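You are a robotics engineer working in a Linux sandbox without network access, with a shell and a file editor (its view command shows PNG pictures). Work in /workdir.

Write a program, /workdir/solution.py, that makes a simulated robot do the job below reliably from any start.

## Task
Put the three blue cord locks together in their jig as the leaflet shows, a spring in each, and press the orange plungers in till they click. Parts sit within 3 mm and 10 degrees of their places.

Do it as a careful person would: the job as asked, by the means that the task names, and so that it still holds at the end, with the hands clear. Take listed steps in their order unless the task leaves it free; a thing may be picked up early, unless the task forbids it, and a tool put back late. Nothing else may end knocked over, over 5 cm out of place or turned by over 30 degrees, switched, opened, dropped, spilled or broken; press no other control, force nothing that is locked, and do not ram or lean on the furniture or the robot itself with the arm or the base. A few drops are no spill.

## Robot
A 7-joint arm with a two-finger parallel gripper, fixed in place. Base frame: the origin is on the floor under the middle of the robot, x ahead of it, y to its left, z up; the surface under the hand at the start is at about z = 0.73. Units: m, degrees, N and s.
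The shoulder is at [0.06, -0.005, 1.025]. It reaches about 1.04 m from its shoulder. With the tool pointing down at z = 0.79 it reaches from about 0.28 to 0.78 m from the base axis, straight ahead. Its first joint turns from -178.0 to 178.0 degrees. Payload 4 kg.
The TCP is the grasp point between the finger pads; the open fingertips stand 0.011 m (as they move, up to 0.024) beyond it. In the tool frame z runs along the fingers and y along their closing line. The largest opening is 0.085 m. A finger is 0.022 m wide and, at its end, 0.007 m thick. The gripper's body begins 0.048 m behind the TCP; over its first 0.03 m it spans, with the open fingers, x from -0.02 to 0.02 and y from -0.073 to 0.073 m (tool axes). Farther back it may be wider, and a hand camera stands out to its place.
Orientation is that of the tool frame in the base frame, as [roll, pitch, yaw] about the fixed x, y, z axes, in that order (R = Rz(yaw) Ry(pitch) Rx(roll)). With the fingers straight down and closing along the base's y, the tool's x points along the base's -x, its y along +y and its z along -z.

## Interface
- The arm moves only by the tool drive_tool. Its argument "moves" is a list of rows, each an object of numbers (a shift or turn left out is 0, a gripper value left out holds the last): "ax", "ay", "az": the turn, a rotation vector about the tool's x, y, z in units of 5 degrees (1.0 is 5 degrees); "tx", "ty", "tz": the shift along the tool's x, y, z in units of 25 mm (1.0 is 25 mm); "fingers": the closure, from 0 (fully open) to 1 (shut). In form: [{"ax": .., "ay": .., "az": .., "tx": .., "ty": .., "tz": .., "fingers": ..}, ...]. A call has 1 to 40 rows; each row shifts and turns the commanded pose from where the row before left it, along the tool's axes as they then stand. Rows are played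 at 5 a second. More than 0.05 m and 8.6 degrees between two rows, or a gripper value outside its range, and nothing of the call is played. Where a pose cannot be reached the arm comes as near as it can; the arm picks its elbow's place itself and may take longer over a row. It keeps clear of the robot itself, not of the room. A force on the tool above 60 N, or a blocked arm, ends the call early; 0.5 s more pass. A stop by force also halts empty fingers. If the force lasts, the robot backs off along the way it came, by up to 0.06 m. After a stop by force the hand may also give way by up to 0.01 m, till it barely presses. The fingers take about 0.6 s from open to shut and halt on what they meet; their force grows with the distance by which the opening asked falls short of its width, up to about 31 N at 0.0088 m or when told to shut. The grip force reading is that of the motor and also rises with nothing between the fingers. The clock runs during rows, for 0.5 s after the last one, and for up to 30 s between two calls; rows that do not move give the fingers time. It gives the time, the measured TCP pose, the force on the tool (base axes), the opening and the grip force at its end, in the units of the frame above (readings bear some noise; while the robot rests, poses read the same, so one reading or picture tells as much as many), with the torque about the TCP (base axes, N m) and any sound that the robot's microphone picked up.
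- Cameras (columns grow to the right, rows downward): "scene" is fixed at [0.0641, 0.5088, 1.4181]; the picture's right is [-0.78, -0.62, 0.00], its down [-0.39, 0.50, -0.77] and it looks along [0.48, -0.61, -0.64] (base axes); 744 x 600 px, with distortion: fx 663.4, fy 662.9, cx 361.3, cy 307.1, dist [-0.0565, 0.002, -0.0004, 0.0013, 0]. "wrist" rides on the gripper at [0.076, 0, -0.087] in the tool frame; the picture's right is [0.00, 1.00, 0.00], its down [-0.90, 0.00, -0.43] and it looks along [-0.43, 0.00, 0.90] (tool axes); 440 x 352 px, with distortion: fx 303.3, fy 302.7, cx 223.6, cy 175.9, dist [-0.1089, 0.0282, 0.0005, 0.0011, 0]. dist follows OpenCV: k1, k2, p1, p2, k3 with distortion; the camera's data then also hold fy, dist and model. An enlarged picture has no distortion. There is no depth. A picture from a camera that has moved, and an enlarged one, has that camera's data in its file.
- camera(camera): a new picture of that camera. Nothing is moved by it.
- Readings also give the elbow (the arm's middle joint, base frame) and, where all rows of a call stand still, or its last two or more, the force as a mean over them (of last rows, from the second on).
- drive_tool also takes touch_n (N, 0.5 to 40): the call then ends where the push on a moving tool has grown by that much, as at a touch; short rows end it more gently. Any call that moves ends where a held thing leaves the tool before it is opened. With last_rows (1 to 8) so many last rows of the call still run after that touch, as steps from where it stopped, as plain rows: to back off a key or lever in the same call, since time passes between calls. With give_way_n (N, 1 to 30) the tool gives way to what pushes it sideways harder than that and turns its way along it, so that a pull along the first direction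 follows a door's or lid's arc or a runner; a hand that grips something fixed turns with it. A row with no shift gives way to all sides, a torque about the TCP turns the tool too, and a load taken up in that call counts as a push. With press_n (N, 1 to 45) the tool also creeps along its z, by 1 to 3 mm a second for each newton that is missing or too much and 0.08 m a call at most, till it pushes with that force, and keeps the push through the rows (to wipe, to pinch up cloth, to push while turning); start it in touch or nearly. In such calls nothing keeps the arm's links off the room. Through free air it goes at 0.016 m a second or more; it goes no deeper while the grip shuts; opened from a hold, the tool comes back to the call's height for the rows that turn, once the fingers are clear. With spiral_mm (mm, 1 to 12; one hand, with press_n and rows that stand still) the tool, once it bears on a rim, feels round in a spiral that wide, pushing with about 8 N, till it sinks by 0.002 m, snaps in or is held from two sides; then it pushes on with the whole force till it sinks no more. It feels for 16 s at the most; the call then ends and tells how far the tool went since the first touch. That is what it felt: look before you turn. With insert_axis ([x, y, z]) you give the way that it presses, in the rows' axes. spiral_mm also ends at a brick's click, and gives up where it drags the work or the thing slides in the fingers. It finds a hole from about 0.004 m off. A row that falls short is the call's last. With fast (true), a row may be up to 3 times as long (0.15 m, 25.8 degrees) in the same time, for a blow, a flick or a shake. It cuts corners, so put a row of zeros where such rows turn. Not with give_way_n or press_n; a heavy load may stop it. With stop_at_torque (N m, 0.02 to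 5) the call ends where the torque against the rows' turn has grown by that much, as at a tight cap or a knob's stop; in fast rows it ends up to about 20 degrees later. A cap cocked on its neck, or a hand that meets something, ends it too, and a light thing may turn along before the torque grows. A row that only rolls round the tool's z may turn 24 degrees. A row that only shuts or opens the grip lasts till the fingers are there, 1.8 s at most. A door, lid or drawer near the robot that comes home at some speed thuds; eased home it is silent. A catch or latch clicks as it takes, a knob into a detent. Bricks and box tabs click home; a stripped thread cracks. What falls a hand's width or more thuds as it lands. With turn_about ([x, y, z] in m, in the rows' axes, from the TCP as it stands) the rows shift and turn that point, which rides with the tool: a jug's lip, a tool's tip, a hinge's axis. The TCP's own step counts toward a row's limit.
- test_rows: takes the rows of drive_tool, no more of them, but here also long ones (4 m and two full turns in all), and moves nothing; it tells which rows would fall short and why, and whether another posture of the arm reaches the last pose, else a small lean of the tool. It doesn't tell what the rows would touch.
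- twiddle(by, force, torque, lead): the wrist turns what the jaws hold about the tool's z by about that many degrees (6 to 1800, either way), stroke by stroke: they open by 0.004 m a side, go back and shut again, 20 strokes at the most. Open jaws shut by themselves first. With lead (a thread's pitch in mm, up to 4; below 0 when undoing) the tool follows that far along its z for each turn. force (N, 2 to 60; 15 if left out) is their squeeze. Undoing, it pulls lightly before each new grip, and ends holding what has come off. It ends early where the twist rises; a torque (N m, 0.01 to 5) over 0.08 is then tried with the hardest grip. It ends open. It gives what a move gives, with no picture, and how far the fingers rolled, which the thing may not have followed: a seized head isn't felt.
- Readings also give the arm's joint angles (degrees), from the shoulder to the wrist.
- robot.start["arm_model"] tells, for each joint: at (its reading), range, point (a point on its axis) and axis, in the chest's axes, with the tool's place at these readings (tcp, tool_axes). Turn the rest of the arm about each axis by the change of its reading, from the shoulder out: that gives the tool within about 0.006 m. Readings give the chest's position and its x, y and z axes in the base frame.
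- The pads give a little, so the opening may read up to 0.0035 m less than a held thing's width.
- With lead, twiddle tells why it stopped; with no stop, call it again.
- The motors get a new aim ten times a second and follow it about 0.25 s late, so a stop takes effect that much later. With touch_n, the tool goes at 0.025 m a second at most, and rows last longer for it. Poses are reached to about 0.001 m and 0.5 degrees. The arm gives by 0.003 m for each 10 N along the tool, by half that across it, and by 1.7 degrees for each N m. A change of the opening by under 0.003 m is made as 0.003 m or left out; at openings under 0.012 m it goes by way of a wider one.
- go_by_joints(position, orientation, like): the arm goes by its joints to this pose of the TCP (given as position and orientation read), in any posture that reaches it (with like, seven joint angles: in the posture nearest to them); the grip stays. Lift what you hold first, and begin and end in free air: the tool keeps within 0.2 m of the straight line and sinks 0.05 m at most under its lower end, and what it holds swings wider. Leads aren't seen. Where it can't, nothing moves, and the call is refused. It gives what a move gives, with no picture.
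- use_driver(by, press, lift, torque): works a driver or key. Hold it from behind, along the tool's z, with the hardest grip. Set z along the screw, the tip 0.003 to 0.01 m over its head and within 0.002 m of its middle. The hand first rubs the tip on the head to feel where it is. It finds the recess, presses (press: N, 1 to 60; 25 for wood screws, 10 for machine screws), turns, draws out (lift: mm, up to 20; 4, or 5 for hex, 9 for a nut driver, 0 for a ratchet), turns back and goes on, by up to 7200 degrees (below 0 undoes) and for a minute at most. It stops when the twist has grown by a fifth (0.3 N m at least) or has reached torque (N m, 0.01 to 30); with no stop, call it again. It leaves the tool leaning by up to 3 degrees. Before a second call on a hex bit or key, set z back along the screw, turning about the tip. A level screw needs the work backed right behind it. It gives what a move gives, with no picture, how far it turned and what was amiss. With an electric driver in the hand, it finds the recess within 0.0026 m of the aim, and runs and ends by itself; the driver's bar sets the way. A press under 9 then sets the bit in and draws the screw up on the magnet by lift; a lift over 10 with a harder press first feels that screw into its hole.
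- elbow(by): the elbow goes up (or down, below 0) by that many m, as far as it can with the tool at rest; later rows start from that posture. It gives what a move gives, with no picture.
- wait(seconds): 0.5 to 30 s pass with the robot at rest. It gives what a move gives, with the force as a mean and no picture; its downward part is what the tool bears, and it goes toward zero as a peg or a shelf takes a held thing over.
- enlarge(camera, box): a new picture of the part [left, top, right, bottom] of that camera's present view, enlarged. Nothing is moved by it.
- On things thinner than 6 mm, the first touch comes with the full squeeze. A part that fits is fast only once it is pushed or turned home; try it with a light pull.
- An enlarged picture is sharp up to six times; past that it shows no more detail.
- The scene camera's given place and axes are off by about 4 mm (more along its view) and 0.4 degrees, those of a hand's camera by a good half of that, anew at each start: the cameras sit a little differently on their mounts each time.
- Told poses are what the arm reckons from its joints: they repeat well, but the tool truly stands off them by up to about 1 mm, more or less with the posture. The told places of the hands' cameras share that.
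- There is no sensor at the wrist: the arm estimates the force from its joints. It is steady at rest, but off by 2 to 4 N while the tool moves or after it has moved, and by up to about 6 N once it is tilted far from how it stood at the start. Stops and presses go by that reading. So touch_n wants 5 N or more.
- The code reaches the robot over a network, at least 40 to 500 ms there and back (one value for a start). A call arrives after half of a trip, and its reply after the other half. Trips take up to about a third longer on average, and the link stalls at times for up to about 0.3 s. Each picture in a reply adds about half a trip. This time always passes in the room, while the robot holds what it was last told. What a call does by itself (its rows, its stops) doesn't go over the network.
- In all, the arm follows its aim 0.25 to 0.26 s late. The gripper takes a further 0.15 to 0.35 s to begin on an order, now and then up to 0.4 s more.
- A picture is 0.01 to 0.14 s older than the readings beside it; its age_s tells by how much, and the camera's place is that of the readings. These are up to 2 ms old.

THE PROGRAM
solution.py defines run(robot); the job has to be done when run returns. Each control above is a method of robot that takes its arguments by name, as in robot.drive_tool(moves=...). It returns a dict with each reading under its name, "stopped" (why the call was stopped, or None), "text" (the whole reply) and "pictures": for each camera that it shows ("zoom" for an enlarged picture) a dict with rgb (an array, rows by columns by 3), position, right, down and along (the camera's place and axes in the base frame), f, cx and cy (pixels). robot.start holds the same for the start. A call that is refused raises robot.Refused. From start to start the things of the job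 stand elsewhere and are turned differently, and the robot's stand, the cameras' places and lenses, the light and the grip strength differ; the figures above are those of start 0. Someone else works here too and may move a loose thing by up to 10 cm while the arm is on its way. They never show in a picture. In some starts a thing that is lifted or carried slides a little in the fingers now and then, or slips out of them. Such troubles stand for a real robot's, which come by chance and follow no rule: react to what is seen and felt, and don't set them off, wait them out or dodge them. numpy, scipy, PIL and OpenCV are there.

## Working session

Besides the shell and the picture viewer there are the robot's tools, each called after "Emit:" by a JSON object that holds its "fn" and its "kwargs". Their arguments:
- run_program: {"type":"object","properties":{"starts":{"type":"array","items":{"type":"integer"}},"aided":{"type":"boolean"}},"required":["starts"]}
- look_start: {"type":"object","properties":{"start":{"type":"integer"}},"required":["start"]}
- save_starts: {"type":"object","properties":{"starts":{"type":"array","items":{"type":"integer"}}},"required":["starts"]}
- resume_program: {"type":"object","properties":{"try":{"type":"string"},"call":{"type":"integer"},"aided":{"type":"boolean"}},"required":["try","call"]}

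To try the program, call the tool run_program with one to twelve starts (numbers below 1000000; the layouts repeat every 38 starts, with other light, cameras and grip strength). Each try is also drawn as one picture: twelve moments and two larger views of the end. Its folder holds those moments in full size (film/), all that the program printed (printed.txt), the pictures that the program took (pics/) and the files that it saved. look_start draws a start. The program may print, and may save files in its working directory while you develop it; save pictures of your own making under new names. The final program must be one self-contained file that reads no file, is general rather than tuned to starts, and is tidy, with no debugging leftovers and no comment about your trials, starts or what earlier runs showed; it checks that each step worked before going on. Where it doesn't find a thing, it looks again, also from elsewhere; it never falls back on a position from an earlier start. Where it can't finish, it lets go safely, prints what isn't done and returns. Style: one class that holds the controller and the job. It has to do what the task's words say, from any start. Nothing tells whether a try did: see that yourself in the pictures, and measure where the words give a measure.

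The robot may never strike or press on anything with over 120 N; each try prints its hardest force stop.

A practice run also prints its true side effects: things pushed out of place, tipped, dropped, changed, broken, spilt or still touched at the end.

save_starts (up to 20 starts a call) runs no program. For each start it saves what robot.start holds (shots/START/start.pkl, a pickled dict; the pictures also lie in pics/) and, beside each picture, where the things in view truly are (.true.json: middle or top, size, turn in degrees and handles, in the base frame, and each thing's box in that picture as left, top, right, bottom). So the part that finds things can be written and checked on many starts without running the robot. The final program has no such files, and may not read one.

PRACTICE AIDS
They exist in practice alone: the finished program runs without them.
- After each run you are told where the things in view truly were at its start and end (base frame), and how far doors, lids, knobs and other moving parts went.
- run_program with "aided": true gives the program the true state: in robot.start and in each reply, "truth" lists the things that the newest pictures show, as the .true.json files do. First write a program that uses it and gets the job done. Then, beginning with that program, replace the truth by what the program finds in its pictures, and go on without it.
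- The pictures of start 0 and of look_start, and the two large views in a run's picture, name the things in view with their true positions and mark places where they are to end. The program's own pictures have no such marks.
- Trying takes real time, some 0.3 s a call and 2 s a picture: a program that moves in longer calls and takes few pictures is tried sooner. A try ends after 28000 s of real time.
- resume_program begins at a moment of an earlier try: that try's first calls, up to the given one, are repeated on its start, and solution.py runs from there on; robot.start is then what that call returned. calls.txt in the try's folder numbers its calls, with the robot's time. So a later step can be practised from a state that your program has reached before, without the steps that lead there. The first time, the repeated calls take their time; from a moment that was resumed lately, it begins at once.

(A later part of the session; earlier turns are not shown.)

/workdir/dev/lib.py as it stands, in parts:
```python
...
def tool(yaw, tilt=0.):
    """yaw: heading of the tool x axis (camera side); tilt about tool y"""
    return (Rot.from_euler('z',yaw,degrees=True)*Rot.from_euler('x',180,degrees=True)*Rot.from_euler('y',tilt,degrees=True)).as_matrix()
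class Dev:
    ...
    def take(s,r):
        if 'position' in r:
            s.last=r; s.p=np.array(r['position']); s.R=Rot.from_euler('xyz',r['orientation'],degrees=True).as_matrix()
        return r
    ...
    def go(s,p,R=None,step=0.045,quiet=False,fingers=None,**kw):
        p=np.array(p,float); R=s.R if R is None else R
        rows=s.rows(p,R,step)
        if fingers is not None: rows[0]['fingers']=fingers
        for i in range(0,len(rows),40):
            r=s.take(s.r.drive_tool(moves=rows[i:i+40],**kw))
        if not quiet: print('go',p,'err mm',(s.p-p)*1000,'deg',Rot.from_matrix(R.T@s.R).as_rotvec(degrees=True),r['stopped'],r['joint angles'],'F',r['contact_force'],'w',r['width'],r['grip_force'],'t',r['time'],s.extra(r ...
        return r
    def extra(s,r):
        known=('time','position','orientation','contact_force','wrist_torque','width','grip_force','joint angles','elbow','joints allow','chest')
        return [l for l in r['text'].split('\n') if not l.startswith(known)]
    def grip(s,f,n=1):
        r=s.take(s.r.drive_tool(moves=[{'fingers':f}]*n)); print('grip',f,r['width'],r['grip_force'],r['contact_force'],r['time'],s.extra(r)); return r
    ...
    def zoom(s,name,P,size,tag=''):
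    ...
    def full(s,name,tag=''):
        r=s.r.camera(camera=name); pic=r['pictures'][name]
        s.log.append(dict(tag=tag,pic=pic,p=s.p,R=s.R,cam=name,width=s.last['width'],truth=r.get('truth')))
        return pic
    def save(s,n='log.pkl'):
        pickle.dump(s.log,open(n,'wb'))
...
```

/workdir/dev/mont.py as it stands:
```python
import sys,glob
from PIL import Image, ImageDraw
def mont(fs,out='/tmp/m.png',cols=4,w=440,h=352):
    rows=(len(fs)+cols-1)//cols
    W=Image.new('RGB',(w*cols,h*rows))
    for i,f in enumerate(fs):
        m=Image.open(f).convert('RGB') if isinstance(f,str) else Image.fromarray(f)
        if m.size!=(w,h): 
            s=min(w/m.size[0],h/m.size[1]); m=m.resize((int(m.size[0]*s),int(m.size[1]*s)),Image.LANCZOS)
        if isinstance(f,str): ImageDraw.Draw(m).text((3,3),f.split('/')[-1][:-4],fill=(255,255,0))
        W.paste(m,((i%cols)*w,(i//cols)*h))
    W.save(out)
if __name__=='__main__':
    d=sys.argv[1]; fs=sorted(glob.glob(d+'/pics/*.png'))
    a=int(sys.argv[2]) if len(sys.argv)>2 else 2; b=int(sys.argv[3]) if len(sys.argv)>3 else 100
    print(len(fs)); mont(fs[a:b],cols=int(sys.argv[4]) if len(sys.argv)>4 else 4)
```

View /tmp/m.png

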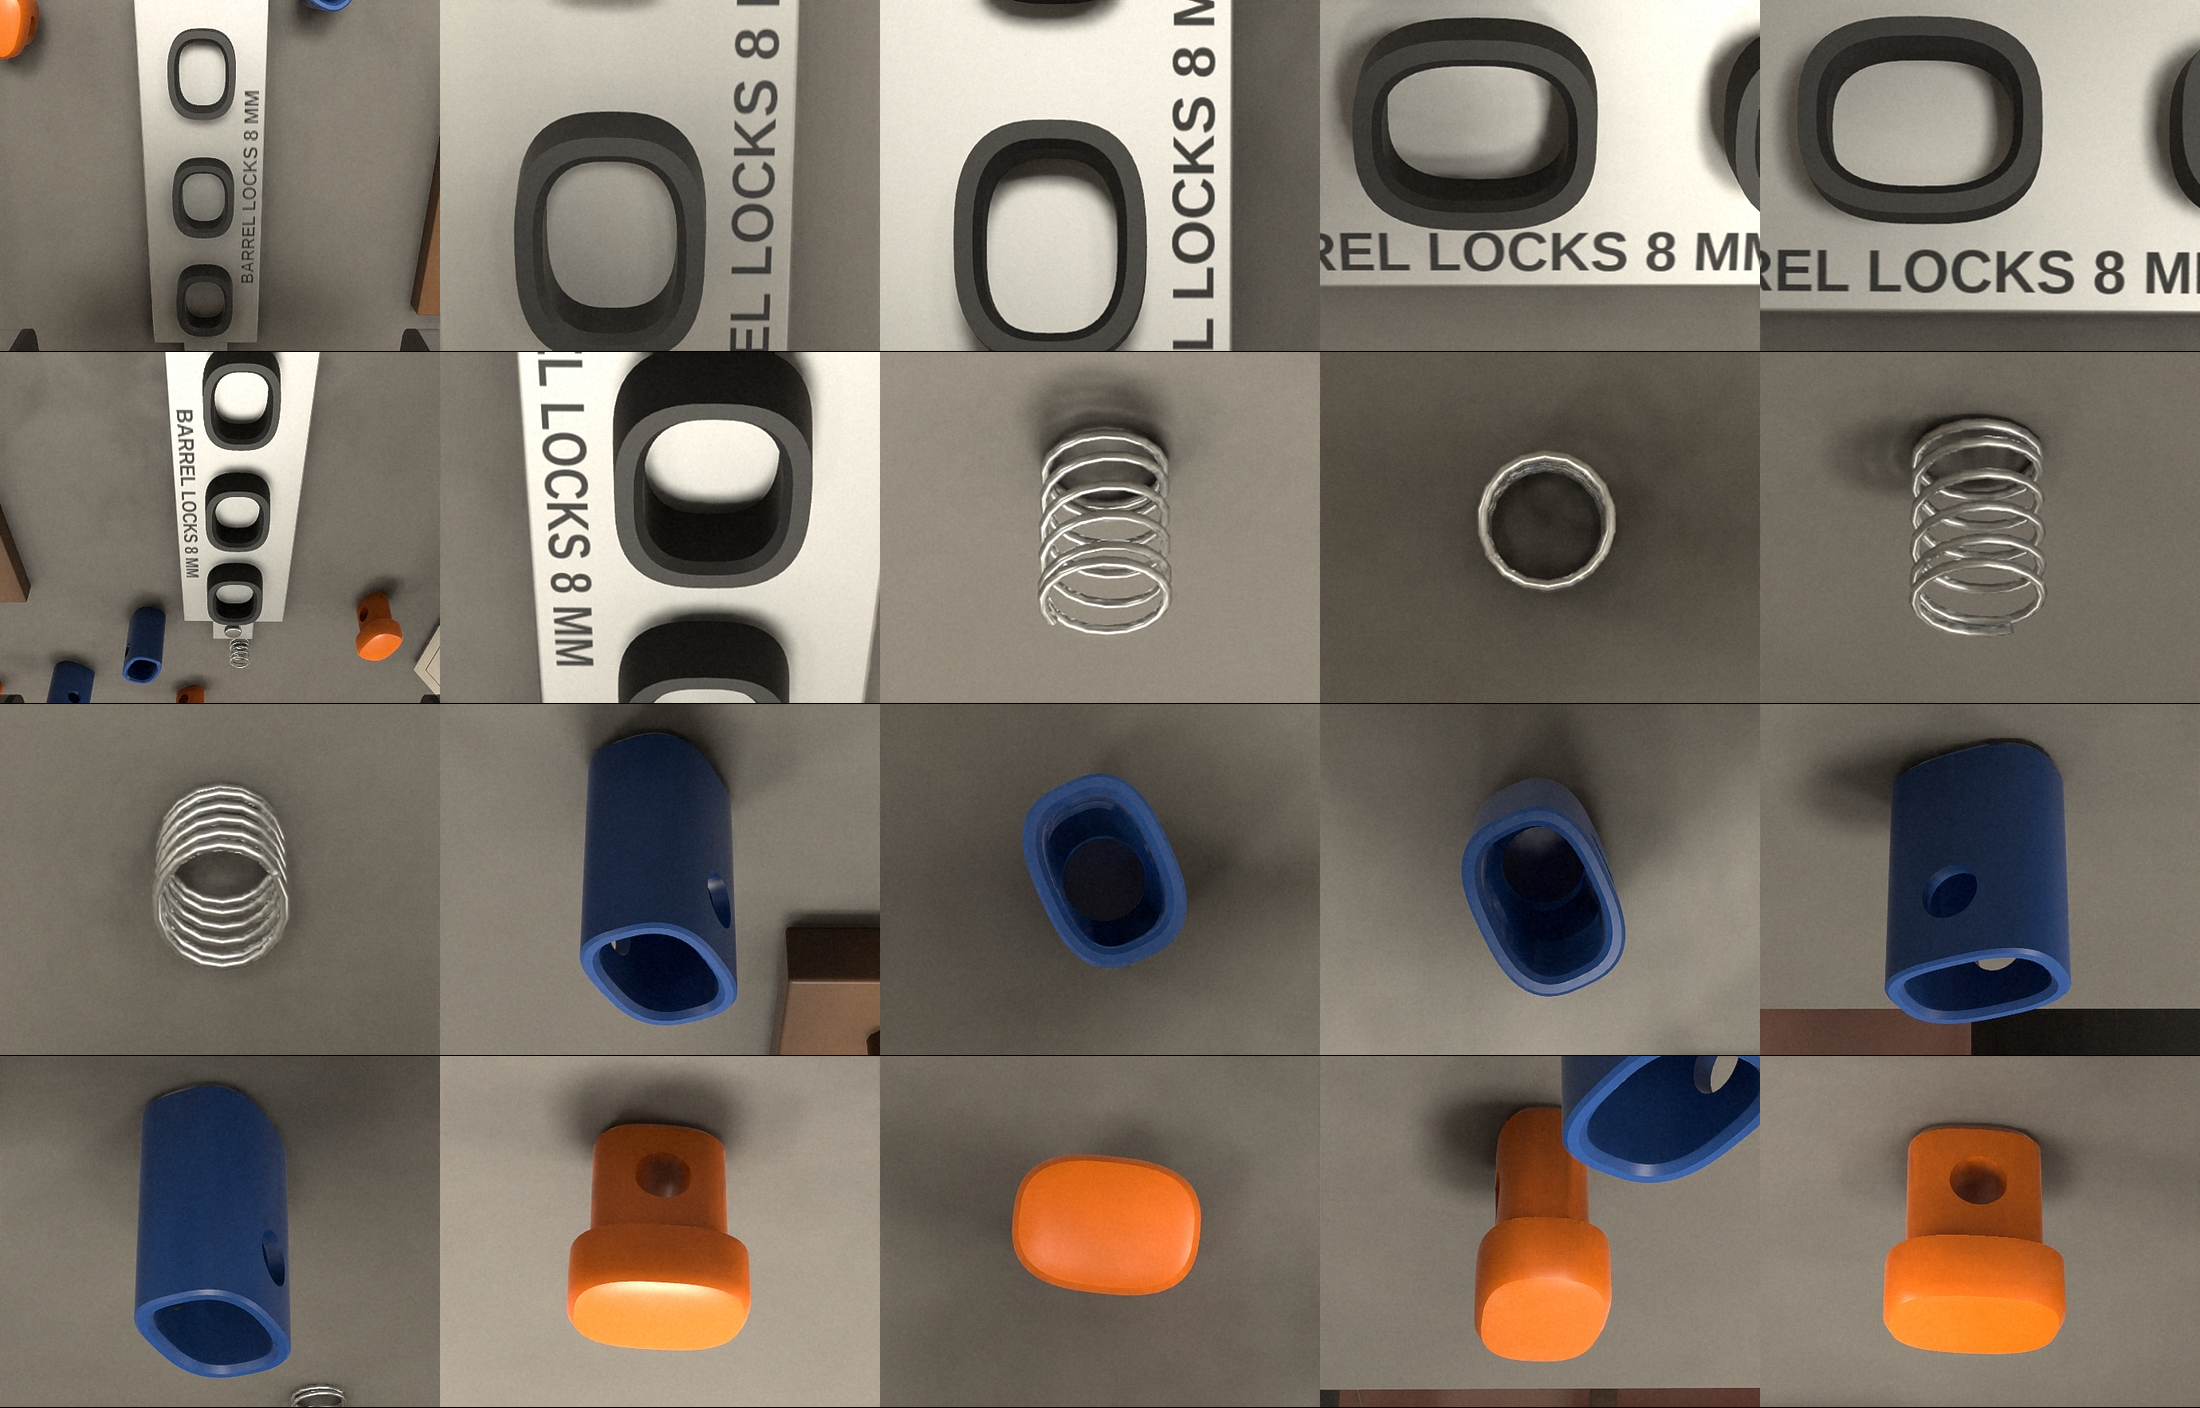

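```bash
cd /workdir; cat > dev/geom.py <<'EOF'
import sys; sys.path.insert(0,'/workdir/dev')
from lib import *
import cv2
from scipy.optimize import least_squares
from mont import mont
L=pickle.load(open('runs/007_start0/log.pkl','rb'))
TH=np.arange(96)/96*2*np.pi
def ring(a,b,n,z,th=TH):
    c,s=np.cos(th),np.sin(th); r=(np.abs(c/a)**n+np.abs(s/b)**n)**(-1/n)
    return np.c_[r*c,r*s,np.full(len(th),z)]/1000
def proj(pic,X,m):
    C=np.array([pic['right'],pic['down'],pic['along']])
    Y=(X-pic['position'])@C.T
    Y=(Y-m[:3]/1000)@Rot.from_rotvec(m[3:6],degrees=True).as_matrix()
    return Y[:,:2]/Y[:,2:]*pic['f']+[pic['cx'],pic['cy']]
def place(X,q): return X@Rot.from_euler('z',q[3],degrees=True).as_matrix().T+np.array(q[:3])/1000
def hullpts(uv,step=4):
    idx=cv2.convexHull(uv.astype(np.float32),returnPoints=False).ravel()
    I=[];J=[];T=[];N=[]
    cen=uv[idx].mean(0)
    for i,j in zip(idx,np.roll(idx,-1)):
        e=uv[j]-uv[i]; l=np.linalg.norm(e); 
        if l<1e-3: continue
        n=np.array([e[1],-e[0]])/l; n*=np.sign(n@(uv[i]-cen))
        k=max(1,int(l/step))
        for t in (np.arange(k)+.5)/k: I.append(i);J.append(j);T.append(t);N.append(n)
    return np.array(I),np.array(J),np.array(T)[:,None],np.array(N)
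def inside(uv,pts,m=0):
    h=cv2.convexHull(uv.astype(np.float32))
    return np.array([cv2.pointPolygonTest(h,(float(x),float(y)),True)>m for x,y in pts])
def search(F,p,n,Lr,pol=1):
    s=np.arange(-Lr-1,Lr+1.01,.5)
    P=p[:,None]+s[None,:,None]*n[:,None]
    v=cv2.remap(F,P[...,0].astype(np.float32),P[...,1].astype(np.float32),cv2.INTER_CUBIC,borderValue=np.nan)
    g=(v[:,:-2]-v[:,2:])*pol if pol else np.abs(v[:,:-2]-v[:,2:]); s=s[1:-1]
    ok=np.isfinite(g).all(1); g=np.nan_to_num(g)
    k=g[:,1:-1].argmax(1)+1; r=np.arange(len(p))
    a,b,c=g[r,k-1],g[r,k],g[r,k+1]
    d=np.clip(.5*(a-c)/np.minimum(a-2*b+c,-1e-6),-1,1)
    return p+(s[k]+.5*d)[:,None]*n, b*ok
def feat(pic,kind):
    I=pic['rgb'].astype(np.float32)
    F={'B':I[...,2]-(I[...,0]+I[...,1])/2,'P':I[...,0]-I[...,2],'J':-I.mean(2),'L':I.mean(2)}[kind]
    return cv2.GaussianBlur(F,(0,0),1.0)
def run(par,free,model,views,iters=(30,20,12,6,4,3,3),show=None,prior={}):
    # model(par,l,pic)-> list of (fn(par)->3D points, feature, mode, occluder fns)
    for Lr in iters:
        obs=[]
        for l in views:
            pic=l['pic']; m=np.array([par['m%d'%i] for i in range(6)])
            for fn,kind,pol,drop,keep in model(l):
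                X=fn(par); uv=proj(pic,X,m); I,J,T,N=hullpts(uv)
                p=uv[I]*(1-T)+uv[J]*T; ok=np.ones(len(p),bool)
                for o in drop: ok&=~inside(proj(pic,o(par),m),p,-3)
                for o in keep: ok&=inside(proj(pic,o(par),m),p,3)
                q,g=search(feat(pic,kind),p,N,Lr,pol); ok&=g>2
                if ok.sum()>3: obs.append((l,fn,I[ok],J[ok],T[ok],N[ok],q[ok]))
        def res(x,split=False):
            P=dict(par,**dict(zip(free,x))); m=np.array([P['m%d'%i] for i in range(6)]); out=[]; cache={}
            for l,fn,I,J,T,N,q in obs:
                X=fn(P); uv=proj(l['pic'],X[I]*(1-T)+X[J]*T,m)
                out.append(((uv-q)*N).sum(1))
            if split: return out
            return np.concatenate(out+[np.array([(P[k]-v[0])/v[1] for k,v in prior.items()])])
        r=least_squares(res,[par[k] for k in free],loss='cauchy',f_scale=max(.5,Lr/6),x_scale='jac',max_nfev=15)
        par.update(zip(free,r.x))
    print('med res',np.median(np.abs(r.fun)),{k:round(float(par[k]),2) for k in free})
    if show:
        ims={}
        m=np.array([par['m%d'%i] for i in range(6)])
        for l,fn,I,J,T,N,q in obs:
            im=ims.setdefault(id(l),l['pic']['rgb'].copy()); X=fn(par)
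            for u,v in proj(l['pic'],X[I]*(1-T)+X[J]*T,m): im[min(350,max(0,int(round(v)))),min(439,max(0,int(round(u))))]=(0,255,0)
        mont(list(ims.values())[:show],cols=4)
    return par
if __name__=='__main__':
    par=dict({'m%d'%i:0. for i in range(6)},x=600.5,y=-30,z=738,yaw=90,sp=50,h=12,ao=18,bo=14.5,no=3,ai=13.7,bi=10.2,ni=3,hc=2,ac=15.5,bc=12)
    V=[l for l in L if l['tag'] in('J-1','J0','J1')]
    def model(l):
        k=int(l['tag'][1:])
        def pl(X,P): return place(X+[k*P['sp']/1000,0,0],[P['x'],P['y'],P['z'],P['yaw']])
        outer=lambda P: pl(np.r_[ring(P['ao'],P['bo'],P['no'],0),ring(P['ao'],P['bo'],P['no'],P['h'])],P)
        fl=lambda P: pl(ring(P['ai'],P['bi'],P['ni'],0),P)
        tp=lambda P: pl(ring(P['ai'],P['bi'],P['ni'],P['h']-P['hc']),P)
        ch=lambda P: pl(ring(P['ac'],P['bc'],P['ni'],P['h']),P)
        out=[(outer,'J',1,[],[]),(fl,'J',-1,[],[tp]),(tp,'J',-1,[],[fl])]
        if FINE: out.append((ch,'J',1,[],[]))
        return out
    FINE=False
    M=['m%d'%i for i in range(6)]
    run(par,M+['x','y','z','yaw'],model,V,iters=(35,25))
    run(par,M+['x','y','z','yaw','sp','h','ao','bo','no','ai','bi','ni','hc'],model,V,iters=(15,8,4))
    FINE=True
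    run(par,M+['x','y','z','yaw','sp','h','ao','bo','no','ai','bi','ni','hc','ac','bc'],model,V,iters=(6,4,3),show=12)
    pickle.dump(par,open('dev/par.pkl','wb'))
EOF
time python3 dev/geom.py
```

```text
med res 11.165467772369952 {'m0': 18.98, 'm1': -26.15, 'm2': 14.26, 'm3': -5.95, 'm4': -5.34, 'm5': 4.62, 'x': 602.66, 'y': -26.63, 'z': 740.33, 'yaw': 84.99}
med res 2.247857842287104 {'m0': 14.07, 'm1': -26.67, 'm2': 71.24, 'm3': -5.78, 'm4': -5.54, 'm5': 5.43, 'x': 601.9, 'y': -27.12, 'z': 744.0, 'yaw': 83.79, 'sp': 37.22, 'h': 8.02, 'ao': 12.92, 'bo': 10.99, 'no': 3.99, 'ai': 10.38, 'bi': 9.08, 'ni': 2.49, 'hc': 0.37}
med res 2.1596572123832507 {'m0': 13.97, 'm1': -26.26, 'm2': 75.19, 'm3': -5.56, 'm4': -5.63, 'm5': 5.49, 'x': 601.86, 'y': -27.19, 'z': 743.69, 'yaw': 83.67, 'sp': 36.37, 'h': 7.96, 'ao': 12.63, 'bo': 10.74, 'no': 3.92, 'ai': 10.22, 'bi': 9.22, 'ni': 2.58, 'hc': 0.31, 'ac': 15.0, 'bc': 12.05}
real	0m21.685s
user	0m31.811s
sys	0m0.592s
```

View /tmp/m.png

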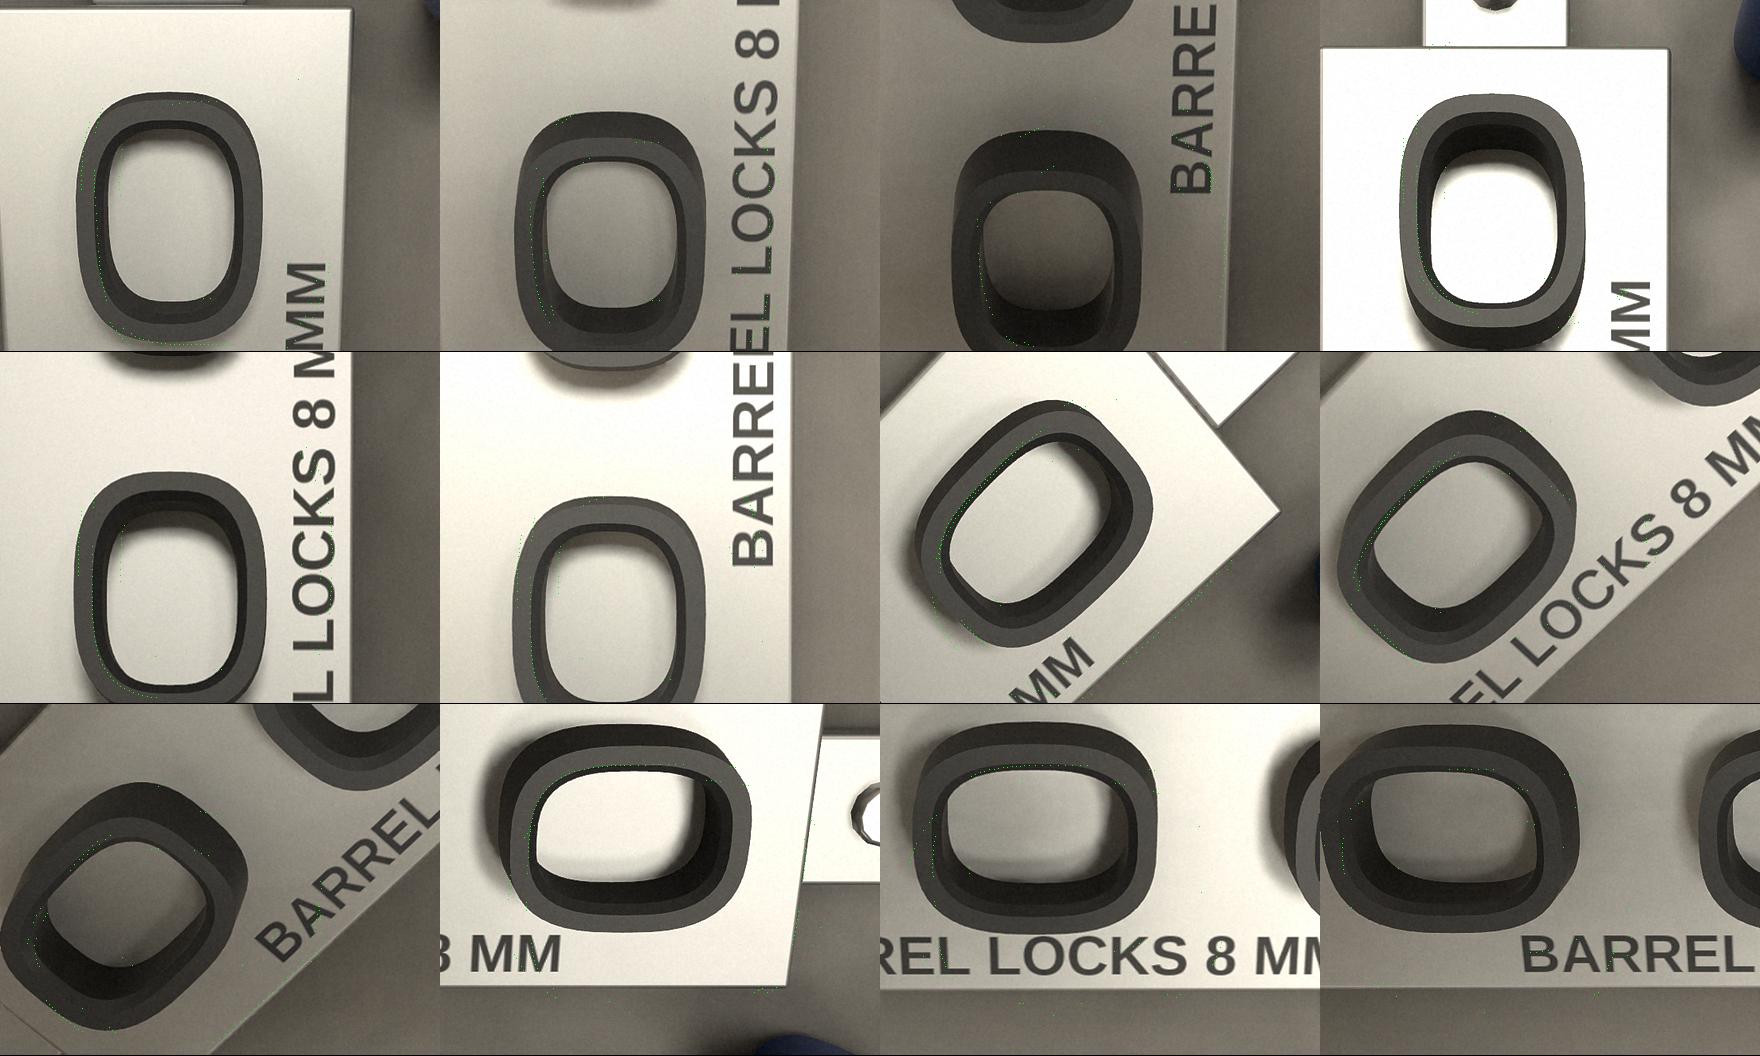

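```bash
cd /workdir; python3 -c "
import sys; sys.path.insert(0,'dev')
from geom import *
for i,(u,v) in ((1,(170,216)),(5,(172,216)),(6,(170,241)),(7,(168,258)),(18,(160,120))): print(L[i]['tag'],bp(L[i]['pic'],u,v,0.748),L[i]['pic']['f'],L[i]['box'])
F=np.random.rand(50,50).astype(np.float32)
print(cv2.remap(F,np.array([[10.2,1.5,60]],np.float32),np.array([[10.2,10,10]],np.float32),cv2.INTER_CUBIC,borderValue=np.nan))
"
```

```text
J-1 [ 0.6074 -0.0753  0.748 ] 1466.9 [182, 35, 268, 104]
J-1 [ 0.607  -0.0741  0.748 ] 1583.7 [184, 38, 264, 102]
J0 [ 0.6071 -0.0208  0.748 ] 1642.5 [184, 101, 264, 165]
J1 [0.6072 0.0309 0.748 ] 1651.6 [184, 164, 264, 228]
J0 [ 0.6072 -0.0222  0.748 ] 1667.7 [186, 103, 265, 166]
[[0.9044 0.5835    nan]]
```

```bash
cd /workdir; sed -i 's/x=600.5,y=-30,z=738,yaw=90,sp=50/x=607.5,y=-21,z=738,yaw=90,sp=52/; s/iters=(35,25))/iters=(20,15),prior={**{"m%d"%i:(0,.3) for i in range(3)},**{"m%d"%i:(0,.03) for i in range(3,6)}})/' dev/geom.py; time python3 dev/geom.py
```

```text
med res 4.997428798364107 {'m0': -1.15, 'm1': 4.03, 'm2': -1.09, 'm3': 0.88, 'm4': 0.02, 'm5': 0.88, 'x': 607.79, 'y': -20.36, 'z': 737.89, 'yaw': 89.18}
med res 0.9051938286342746 {'m0': -2.69, 'm1': 1.46, 'm2': -3.81, 'm3': 0.19, 'm4': 0.7, 'm5': -1.03, 'x': 607.5, 'y': -20.7, 'z': 738.23, 'yaw': 91.2, 'sp': 54.32, 'h': 11.71, 'ao': 17.55, 'bo': 14.07, 'no': 2.84, 'ai': 13.43, 'bi': 9.96, 'ni': 2.78, 'hc': 0.39}
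med res 0.8788625032831129 {'m0': -2.78, 'm1': 0.71, 'm2': -4.53, 'm3': 0.01, 'm4': 0.73, 'm5': -1.12, 'x': 607.49, 'y': -20.64, 'z': 738.06, 'yaw': 91.28, 'sp': 54.46, 'h': 12.44, 'ao': 17.47, 'bo': 13.96, 'no': 2.8, 'ai': 13.45, 'bi': 10.01, 'ni': 2.81, 'hc': 0.93, 'ac': 14.64, 'bc': 11.16}
real	0m26.086s
user	0m34.791s
sys	0m0.174s
```

```bash
cd /workdir; cat > dev/g2.py <<'EOF'
from geom import *
par=pickle.load(open('dev/par.pkl','rb'))
V=[l for l in L if l['tag'] in('J-1','J0','J1')]
def model(l):
    k=int(l['tag'][1:])
    def pl(X,P): return place(X+[k*P['sp']/1000,0,0],[P['x'],P['y'],P['z'],P['yaw']])
    outer=lambda P: pl(np.r_[ring(P['ao'],P['bo'],P['no'],0),ring(P['ao'],P['bo'],P['no'],P['h'])],P)
    fl=lambda P: pl(ring(P['ai'],P['bi'],P['ni'],0),P)
    tp=lambda P: pl(ring(P['ai'],P['bi'],P['ni'],P['h']-P['hc']),P)
    ch=lambda P: pl(ring(P['ac'],P['bc'],P['ni'],P['h']),P)
    return [(outer,'J',1,[],[]),(fl,'J',-1,[],[tp]),(tp,'J',-1,[],[fl]),(ch,'J',1,[],[])]
M=['m%d'%i for i in range(6)]
for it in range(3):
    run(par,M+['x','y','z','yaw','sp','h','ao','bo','no','ai','bi','ni','hc','ac','bc'],model,V,iters=(10,6,4),show=12)
pickle.dump(par,open('dev/par.pkl','wb'))
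EOF
time python3 dev/g2.py
```

```text
med res 0.910836900947985 {'m0': -2.65, 'm1': 0.64, 'm2': -3.65, 'm3': 0.02, 'm4': 0.7, 'm5': -1.09, 'x': 607.47, 'y': -20.69, 'z': 738.08, 'yaw': 91.23, 'sp': 54.26, 'h': 12.39, 'ao': 17.42, 'bo': 13.92, 'no': 2.81, 'ai': 13.41, 'bi': 9.98, 'ni': 2.81, 'hc': 0.9, 'ac': 14.59, 'bc': 11.12}
med res 0.9059820541183708 {'m0': -2.65, 'm1': 0.65, 'm2': -3.69, 'm3': 0.02, 'm4': 0.7, 'm5': -1.09, 'x': 607.47, 'y': -20.68, 'z': 738.08, 'yaw': 91.23, 'sp': 54.27, 'h': 12.39, 'ao': 17.43, 'bo': 13.93, 'no': 2.81, 'ai': 13.41, 'bi': 9.98, 'ni': 2.81, 'hc': 0.9, 'ac': 14.59, 'bc': 11.12}
med res 0.9057281334190341 {'m0': -2.65, 'm1': 0.64, 'm2': -3.69, 'm3': 0.02, 'm4': 0.7, 'm5': -1.09, 'x': 607.47, 'y': -20.68, 'z': 738.08, 'yaw': 91.23, 'sp': 54.27, 'h': 12.39, 'ao': 17.43, 'bo': 13.92, 'no': 2.81, 'ai': 13.41, 'bi': 9.98, 'ni': 2.81, 'hc': 0.9, 'ac': 14.59, 'bc': 11.12}
real	0m31.913s
user	0m38.451s
sys	0m0.269s
```

```bash
cd /workdir; python3 - <<'EOF'
import re
s=open('dev/geom.py').read()
s=s.replace("X=fn(par); uv=proj(pic,X,m); I,J","X=fn(par)+off(par,l); uv=proj(pic,X,m); I,J")
s=s.replace("proj(pic,o(par),m)","proj(pic,o(par)+off(par,l),m)")
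s=s.replace("X=fn(P); uv=proj(l['pic']","X=fn(P)+off(P,l); uv=proj(l['pic']")
s=s.replace("X=fn(par)\n","X=fn(par)+off(par,l)\n")
s=s.replace("def run(","for i,l in enumerate(L): l['st']=i//4 if i<44 else i\ndef off(P,l): return np.array([P.get('o%d_%d'%(l['st'],k),0) for k in range(3)])/1000\ndef run(")
s=s.replace("r=least_squares(res,[par[k] for k in free],loss='cauchy',f_scale=max(.5,Lr/6),x_scale='jac',max_nfev=15)",
"fs=max(.5,Lr/6); npri=len(prior)\n        def rres(x):\n            r=res(x); n=len(r)-npri; r[:n]=np.sign(r[:n])*fs*np.sqrt(np.log1p((r[:n]/fs)**2))/2; return r\n        r=least_squares(rres,[par[k] for k in free],x_scale='jac',max_nfev=8)")
s=s.replace("np.median(np.abs(r.fun))","np.median(np.abs(res(r.x)))")
open('dev/geom.py','w').write(s)
s=open('dev/g2.py').read()
s=s[:s.index('for it in')]+'''
O=['o%d_%d'%(i,k) for i in range(11) for k in range(3)]
par.update({o:0. for o in O})
pr={**{o:(0,.4) for o in O},**{"m%d"%i:(0,2) for i in range(3)},**{"m%d"%i:(0,.2) for i in range(3,6)}}
run(par,M+['x','y','z','yaw','sp','h','ao','bo','no','ai','bi','ni','hc','ac','bc']+O,model,V,iters=(8,4,3),show=12,prior=pr)
pickle.dump(par,open('dev/par.pkl','wb'))
'''
open('dev/g2.py','w').write(s)
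EOF
time python3 dev/g2.py
```

```text
med res 0.3018803262647976 {'m0': 0.1, 'm1': -0.63, 'm2': -0.87, 'm3': -0.16, 'm4': -0.11, 'm5': 0.01, 'x': 607.6, 'y': -21.04, 'z': 738.23, 'yaw': 89.95, 'sp': 53.69, 'h': 12.05, 'ao': 17.12, 'bo': 13.71, 'no': 2.81, 'ai': 13.23, 'bi': 9.8, 'ni': 2.81, 'hc': 1.26, 'ac': 14.42, 'bc': 11.0, 'o0_0': 0.38, 'o0_1': 0.15, 'o0_2': 0.07, 'o1_0': -0.11, 'o1_1': 0.2, 'o1_2': -0.3, 'o2_0': 0.01, 'o2_1': 0.09, 'o2_2': -0.07, 'o3_0': 0.02, 'o3_1': 0.16, 'o3_2': 0.02, 'o4_0': 0.16, 'o4_1': -0.77, 'o4_2': -0.2, 'o5_0': 0.03, 'o5_1': 0.02, 'o5_2': -0.1, 'o6_0': 0.2, 'o6_1': -0.02, 'o6_2': -0.0, 'o7_0': 0.16, 'o7_1': 0.22, 'o7_2': 0.1, 'o8_0': -0.18, 'o8_1': 0.15, 'o8_2': -0.08, 'o9_0': -0.4, 'o9_1': -0.12, 'o9_2': 0.26, 'o10_0': -0.29, 'o10_1': -0.08, 'o10_2': 0.29}
real	0m23.397s
user	0m27.201s
sys	0m0.235s
```

```bash
cd /workdir; cat > dev/g3.py <<'EOF'
from geom import *
par0=pickle.load(open('dev/par.pkl','rb'))
ims=[]
for kind in 'BP':
    V=[l for l in L if l['tag']==kind]
    O=['o%d_%d'%(l['st'],k) for l in V for k in range(3)]
    par=dict(par0,**{o:0. for o in O}); pr={o:(0,.3) for o in O}
    pl=lambda X,P: place(X,[P['x'],P['y'],P['z'],P['yaw']])
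    if kind=='B':
        par.update(x=436,y=82,z=730,yaw=-65,a=13,b=9.5,n=2.8,H=36,c0=.6,c1=.4)
        def model(l):
            f=lambda P: pl(np.r_[ring(P['a']-P['c0'],P['b']-P['c0'],P['n'],0),ring(P['a'],P['b'],P['n'],P['c0']),ring(P['a'],P['b'],P['n'],P['H']-P['c1']),ring(P['a']-P['c1'],P['b']-P['c1'],P['n'],P['H'])],P)
            return [(f,'B',1,[],[])]
        S=['a','b','n','H','c0','c1']
    else:
        par.update(x=444,y=-184,z=730,yaw=-6,a=13,b=9.5,n=2.8,H=32,c0=1,c1=1.2,h1=2,hs=20,sa=10.3,sb=6.8,c2=.4)
        def model(l):
            f=lambda P: pl(np.r_[ring(P['a']-P['c2'],P['b']-P['c2'],P['n'],P['hs']),ring(P['a'],P['b'],P['n'],P['hs']+P['c2']),ring(P['a'],P['b'],P['n'],P['H']-P['h1']),ring(P['a']-P['c1'],P['b']-P['c1'],P['n'],P['H'])],P)
            g=lambda P: pl(np.r_[ring(P['sa']-P['c0'],P['sb']-P['c0'],P['n'],0),ring(P['sa'],P['sb'],P['n'],P['c0']),ring(P['sa'],P['sb'],P['n'],P['hs'])],P)
            return [(f,'P',1,[g],[]),(g,'P',1,[f],[])]
        S=['a','b','n','H','c0','c1','h1','hs','sa','sb']
    run(par,['x','y','z','yaw'],model,V,iters=(20,10))
    run(par,['x','y','z','yaw']+S+O,model,V,iters=(12,8,4,3,3),show=4,prior=pr)
    ims.append(cv2.imread('/tmp/m.png'))
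    pickle.dump(par,open(f'dev/par{kind}.pkl','wb'))
cv2.imwrite('/tmp/m.png',np.vstack(ims))
from PIL import Image
a=[cv2.resize((255*(L[i]['pic']['rgb'][40:320,90:370]/255.)**.45).astype(np.uint8),(560,560),interpolation=cv2.INTER_CUBIC) for i in (56,57,55)]
Image.fromarray(np.vstack([np.vstack(ims)[:,:1680,::-1],np.hstack(a)])).save('/tmp/m.png')
EOF
time python3 dev/g3.py | sed "s/'o[0-9_]*': //g"
```

```text
med res 2.5597053473698175 {'x': 435.86, 'y': 81.68, 'z': 729.15, 'yaw': -67.56}
med res 0.20178406075568175 {'x': 435.93, 'y': 81.66, 'z': 738.78, 'yaw': -65.49, 'a': 12.61, 'b': 9.26, 'n': 2.77, 'H': 26.8, 'c0': -7.0, 'c1': 0.53, -0.21, 0.07, -0.16, -0.0, -0.0, 0.0, 0.0, -0.0, -0.0, -0.04, -0.24, 0.12, 0.32, -0.3, -0.18, -0.03, 0.08, 0.16, -0.03, 0.08, 0.04, -0.09, -0.03, -0.02, 0.18, -0.02, -0.11, -0.08, 0.24, 0.13, -0.02, 0.13, 0.02}
med res 2.9129324257681306 {'x': 444.09, 'y': -184.47, 'z': 728.9, 'yaw': -0.57}
med res 0.18088129652534496 {'x': 444.31, 'y': -184.41, 'z': 731.76, 'yaw': -5.69, 'a': 12.66, 'b': 9.24, 'n': 2.8, 'H': 28.94, 'c0': -0.07, 'c1': 0.96, 'h1': 1.78, 'hs': 19.6, 'sa': 9.78, 'sb': 6.46, -0.19, -0.24, 0.24, 0.08, 0.75, 0.09, -0.09, 0.59, -0.08, 0.17, 0.01, -0.07, 0.18, -0.32, -0.08, -0.18, -0.0, 0.11, 0.08, -0.27, -0.23, -0.17, -0.29, -0.18, -0.13, 0.09, 0.11, -0.03, -0.1, 0.09, 0.28, -0.21, -0.0}
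real	0m13.492s
user	0m18.930s
sys	0m0.195s
```

View /tmp/m.png

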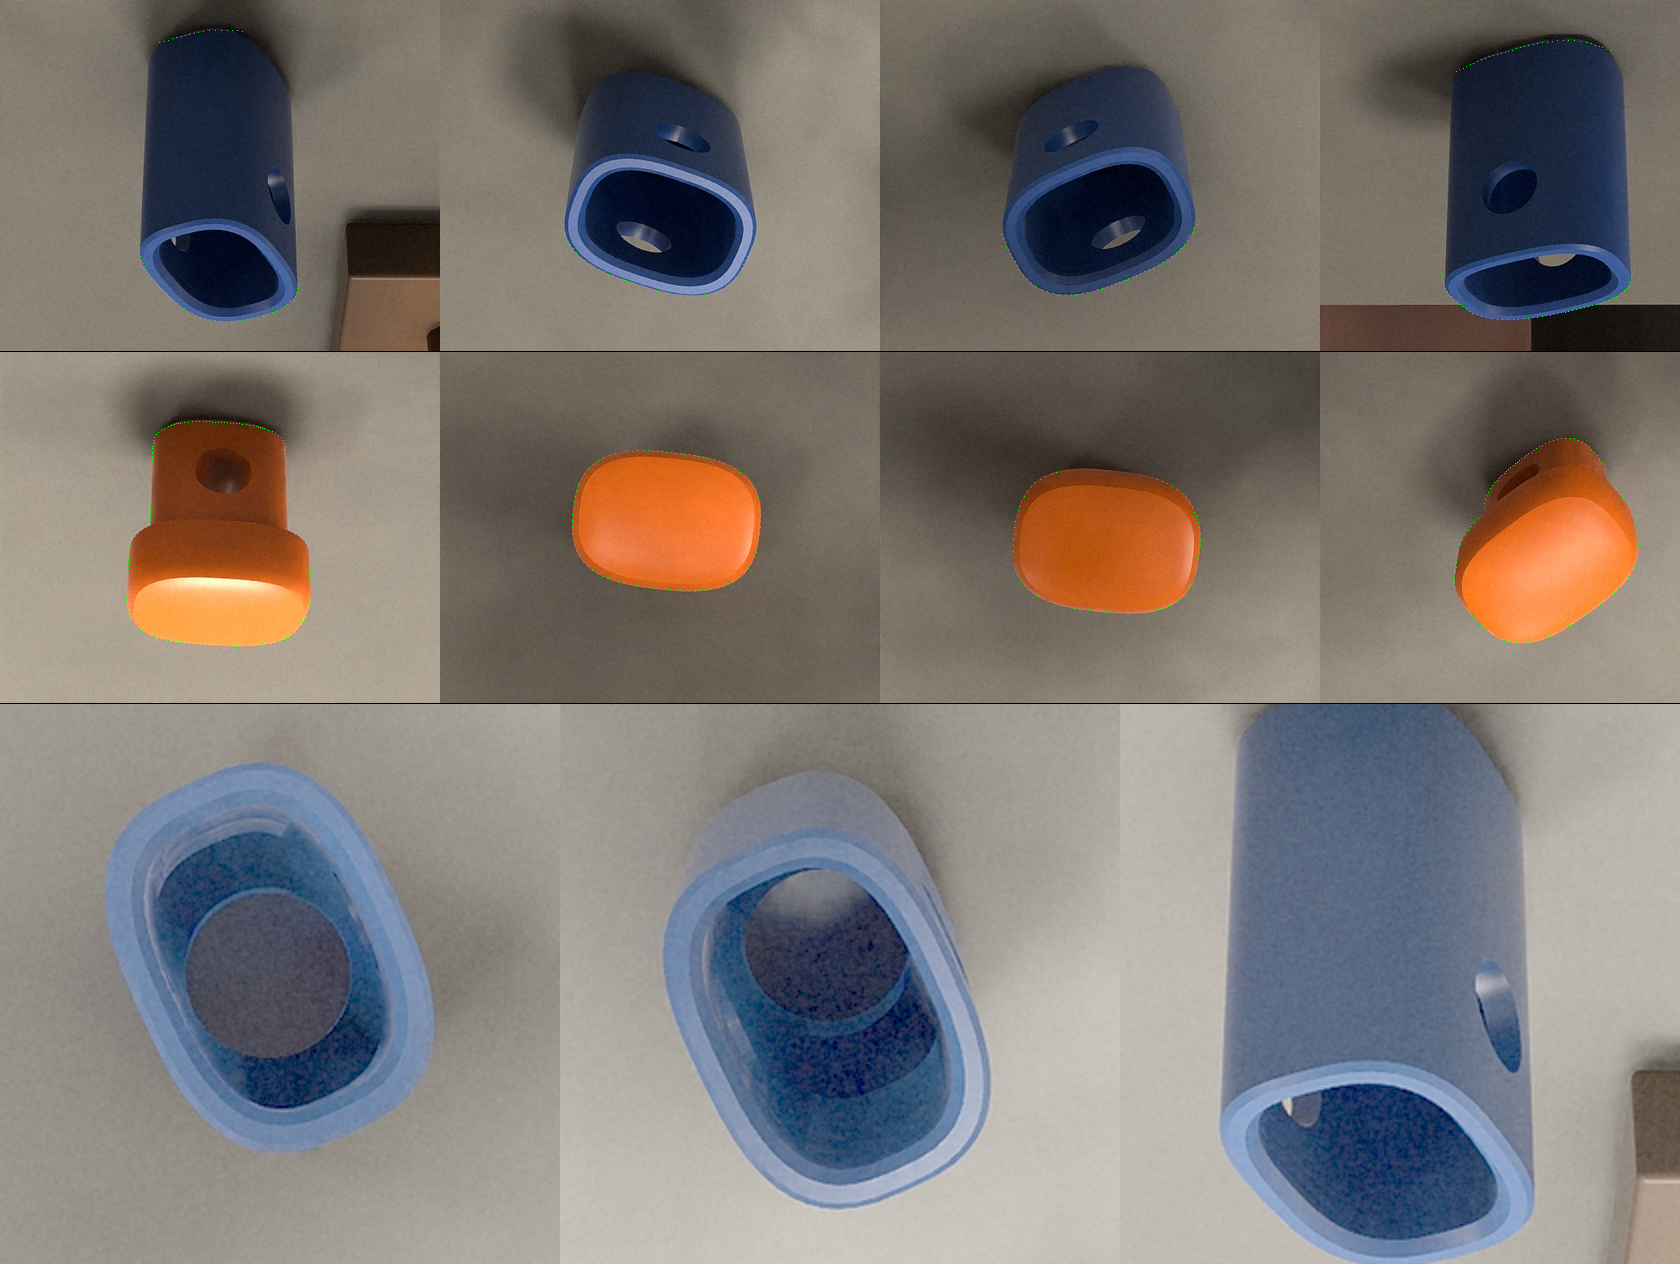

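```bash
cd /workdir; cat > solution.py <<'EOF'
import sys; sys.path.insert(0,'/workdir/dev')
from lib import *
def run(robot):
    d=Dev(robot)
    def F(w): return 1-w/0.085
    def at(xy,z): return np.array([xy[0],xy[1],z])
    def settle(p,R):
        d.go(p,R,quiet=True)
        for i in range(2):
            if np.linalg.norm(d.p-p)>0.0005: d.go(p,R,quiet=True)
    def steps(n,dz,tag):
        for i in range(n):
            r=d.take(robot.drive_tool(moves=[{'tz':dz/0.025},{},{}])); print(tag,r['position'],r['contact_force'],r['width'],r['stopped'],[e for e in d.extra(r) if 'mean' not in e])
            if r['contact_force'][2]>35: break
    G=[0.51,-0.02,0.88]
    for yaw in (-96,-6):
        d.go(G,tool(yaw),quiet=True)
        for w in (0.085,0.03):
            d.take(robot.drive_tool(moves=[{'fingers':F(w)}])); d.zoom('scene',d.p+[0,0,0.085],0.26,'G')
    J=(0.658,-0.02); B=(0.589,0.036); S=(0.502,-0.152); P=(0.463,-0.124)
    d.zoom('scene',[0.48,-0.135,0.746],0.05,'side'); d.zoom('scene',[0.454,-0.022,0.746],0.05,'side')
    d.go(at(B,.83),tool(44),quiet=True); settle(at(B,.772),tool(44)); d.grip(1)
    d.go(at(B,.85),quiet=True); d.zoom('wrist',d.p+[0,0,-0.024],0.06,'HB')
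    d.go(at(J,.85),tool(90),quiet=True); d.full('wrist'); settle(at(J,.796),tool(90)); steps(9,0.002,'B')
    d.grip(F(.03)); d.go(at(J,.85),quiet=True); d.zoom('wrist',at(J,0.76),0.06,'inB')
    d.go(at(S,.85),tool(45),quiet=True); settle(at(S,.763),tool(45)); d.grip(F(0.008)); d.grip(1)
    d.go(at(S,.85),quiet=True); d.zoom('wrist',d.p+[0,0,-0.024],0.04,'HS')
    d.go(at(J,.85),tool(90),quiet=True); d.zoom('wrist',d.p+[0,0,-0.024],0.04,'HS'); settle(at(J,.809),tool(90)); steps(4,0.002,'S')
    d.grip(F(.03)); d.go(at(J,.86)-tool(90)@[0.076,0,0],tool(90),quiet=True); d.zoom('wrist',at(J,0.76),0.04,'inS')
    d.go(at(P,.86),tool(124),quiet=True); settle(at(P,.778),tool(124)); d.grip(1)
    d.go(at(P,.86),quiet=True); d.zoom('wrist',d.p+[0,0,-0.03],0.06,'HP')
    d.go(at(J,.88),tool(90),quiet=True); d.full('wrist'); settle(at(J,.825),tool(90)); steps(22,0.0015,'P')
    d.zoom('scene',at(J,0.78),0.05,'side')
    d.grip(F(.03)); d.go(at(J,.87),quiet=True); d.zoom('wrist',at(J,0.77),0.06,'inP'); d.zoom('scene',at(J,0.78),0.05,'side')
    d.save()
EOF
```

```text
(no output)
```

Emit:
{"fn": "run_program", "kwargs": {"starts": [7]}}

```text
start 7: the program ran to its end; ended at 97 s after 94 calls; force stops 0; side effects: none; picture: runs/008_start7/film.png
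truly, at the start (base frame, m): lock barrel middle [0.589, 0.036, 0.748], turned 44.0 degrees; barrel spring middle [0.502, -0.152, 0.738], turned -176.0 degrees; lock barrel middle [0.454, -0.022, 0.748], turned 125.0 degrees; barrel spring middle [0.7, -0.175, 0.738], turned -35.0 degrees; lock barrel middle [0.572, 0.168, 0.748], turned 107.0 degrees; barrel spring middle [0.706, -0.109, 0.738], turned -18.0 degrees; barrel plunger middle [0.711, 0.02, 0.746], turned 65.0 degrees; barrel plunger middle [0.718, -0.038, 0.746], turned 131.0 degrees; barrel plunger middle [0.463, -0.124, 0.746], turned 124.0 degrees; peg block middle [0.528, -0.02, 0.739], turned -90.0 degrees
truly, at the end (base frame, m): lock barrel middle [0.658, -0.021, 0.756], turned 90.0 degrees; lock barrel middle [0.454, -0.022, 0.748], turned 125.0 degrees; barrel spring middle [0.7, -0.175, 0.738], turned -35.0 degrees; lock barrel middle [0.572, 0.168, 0.748], turned 107.0 degrees; barrel spring middle [0.706, -0.109, 0.738], turned -18.0 degrees; barrel plunger middle [0.711, 0.02, 0.746], turned 65.0 degrees; barrel plunger middle [0.718, -0.038, 0.746], turned 131.0 degrees; barrel plunger middle [0.658, -0.021, 0.773], turned 90.0 degrees; peg block middle [0.528, -0.02, 0.739], turned -90.0 degrees; barrel lock leaflet middle [0.901, 0.064, 0.863], turned -83.0 degrees; box of barrels middle [0.968, -0.232, 0.75], turned -90.0 degrees; red buckle socket middle [0.633, 0.398, 0.736], turned -82.0 degrees
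02, 0.7898] [-0.3, 2.7, 1.4] 0.0187 None []
B [0.6584, -0.0199, 0.7879] [-2.3, 1.6, 0.8] 0.0187 None []
B [0.6583, -0.0199, 0.7855] [-0.9, 1.5, 2.2] 0.0187 None []
B [0.6584, -0.02, 0.7847] [-1.1, 2.0, 2.0] 0.0187 None []
B [0.6583, -0.0201, 0.7821] [-2.6, 1.1, 2.6] 0.0187 None []
B [0.6583, -0.0197, 0.7803] [-2.0, 1.8, 2.0] 0.0187 None []
B [0.6584, -0.0196, 0.7801] [-2.5, 1.7, 4.6] 0.0187 None []
grip 0.6470588235294118 0.0305 0.1 [-2.6, 0.3, 0.1] 35.0 ['mean force: [-2.62, 0.61, 2.29]']
grip 0.9058823529411765 0.012 11.1 [-0.6, 1.3, 0.5] 41.8 ['mean force: [-0.26, 1.45, 1.03]']
grip 1 0.012 25.2 [-0.5, 1.3, 0.4] 42.6 ['mean force: [-0.53, 1.27, 0.46]']
S [0.6585, -0.0203, 0.8066] [-1.1, 2.8, -0.2] 0.012 None []
S [0.6583, -0.0203, 0.8044] [-0.9, 2.5, 0.8] 0.012 None []
S [0.6589, -0.0203, 0.8023] [-0.7, 0.9, 1.0] 0.012 None []
S [0.6583, -0.0203, 0.8012] [-1.5, 0.8, 1.4] 0.012 None []
grip 0.6470588235294118 0.03 0.0 [-1.4, 0.8, 1.5] 53.9 ['mean force: [-1.44, 0.77, 1.46]']
grip 1 0.0187 25.3 [-0.5, 1.7, 1.1] 60.6 ['mean force: [-0.56, 1.58, 1.05]']
P [0.6584, -0.0197, 0.8237] [-1.2, 1.7, 0.6] 0.0187 None []
P [0.6582, -0.0197, 0.8216] [0.0, 0.7, 0.3] 0.0187 None []
P [0.6584, -0.0198, 0.8208] [-0.1, 1.1, 0.7] 0.0187 None []
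P [0.6584, -0.0196, 0.8186] [-1.5, 1.6, 0.7] 0.0187 None []
P [0.6584, -0.0197, 0.8175] [-1.9, 2.6, 1.4] 0.0187 None []
P [0.6583, -0.0197, 0.8155] [-2.3, 1.9, 1.1] 0.0187 None []
P [0.6584, -0.0198, 0.8144] [-2.0, 1.6, 0.6] 0.0187 None []
P [0.6582, -0.0198, 0.8135] [-2.1, 0.8, 0.7] 0.0187 None []
P [0.6584, -0.0197, 0.8114] [-1.1, 1.4, 0.8] 0.0187 None []
P [0.6582, -0.0197, 0.8105] [-1.0, 1.1, 1.5] 0.0187 None []
P [0.6586, -0.0196, 0.8081] [-0.1, 0.7, 2.1] 0.0187 None []
P [0.6586, -0.0196, 0.8072] [-0.2, 0.9, 2.4] 0.0187 None []
P [0.6585, -0.0204, 0.8054] [-0.6, 1.2, 2.9] 0.0187 None []
P [0.6586, -0.0202, 0.8053] [-0.7, 1.3, 4.7] 0.0187 None []
P [0.6587, -0.0202, 0.8051] [-1.5, 1.2, 7.9] 0.0187 None []
P [0.6588, -0.0203, 0.8051] [-1.9, 1.8, 9.7] 0.0187 None []
P [0.6588, -0.0203, 0.8049] [-2.9, 1.6, 12.7] 0.0187 None []
P [0.6587, -0.0202, 0.8049] [-3.0, 1.8, 13.8] 0.0187 None []
P [0.6591, -0.0204, 0.8047] [-3.4, 1.5, 14.4] 0.0187 None []
P [0.6594, -0.0204, 0.8045] [-3.9, 1.4, 17.2] 0.0187 None []
P [0.6593, -0.0202, 0.8036] [-4.5, 1.4, 17.8] 0.0187 None ['heard: snap']
P [0.6595, -0.0201, 0.8035] [-4.8, 1.3, 20.6] 0.0192 None []
grip 0.6470588235294118 0.03 0.0 [-1.2, 2.4, -0.4] 94.9 ['mean force: [-1.14, 2.44, -0.08]']
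```

```bash
cd /workdir; python3 -c "
import sys,pickle; sys.path.insert(0,'dev')
from mont import mont
L=pickle.load(open('runs/008_start7/log.pkl','rb'))
print([(i,l['tag']) for i,l in enumerate(L)])
mont([l['pic']['rgb'] for l in L[4:]],cols=5)
"
```

```text
[(0, 'G'), (1, 'G'), (2, 'G'), (3, 'G'), (4, 'side'), (5, 'side'), (6, 'HB'), (7, ''), (8, 'inB'), (9, 'HS'), (10, 'HS'), (11, 'inS'), (12, 'HP'), (13, ''), (14, 'side'), (15, 'inP'), (16, 'side')]
```

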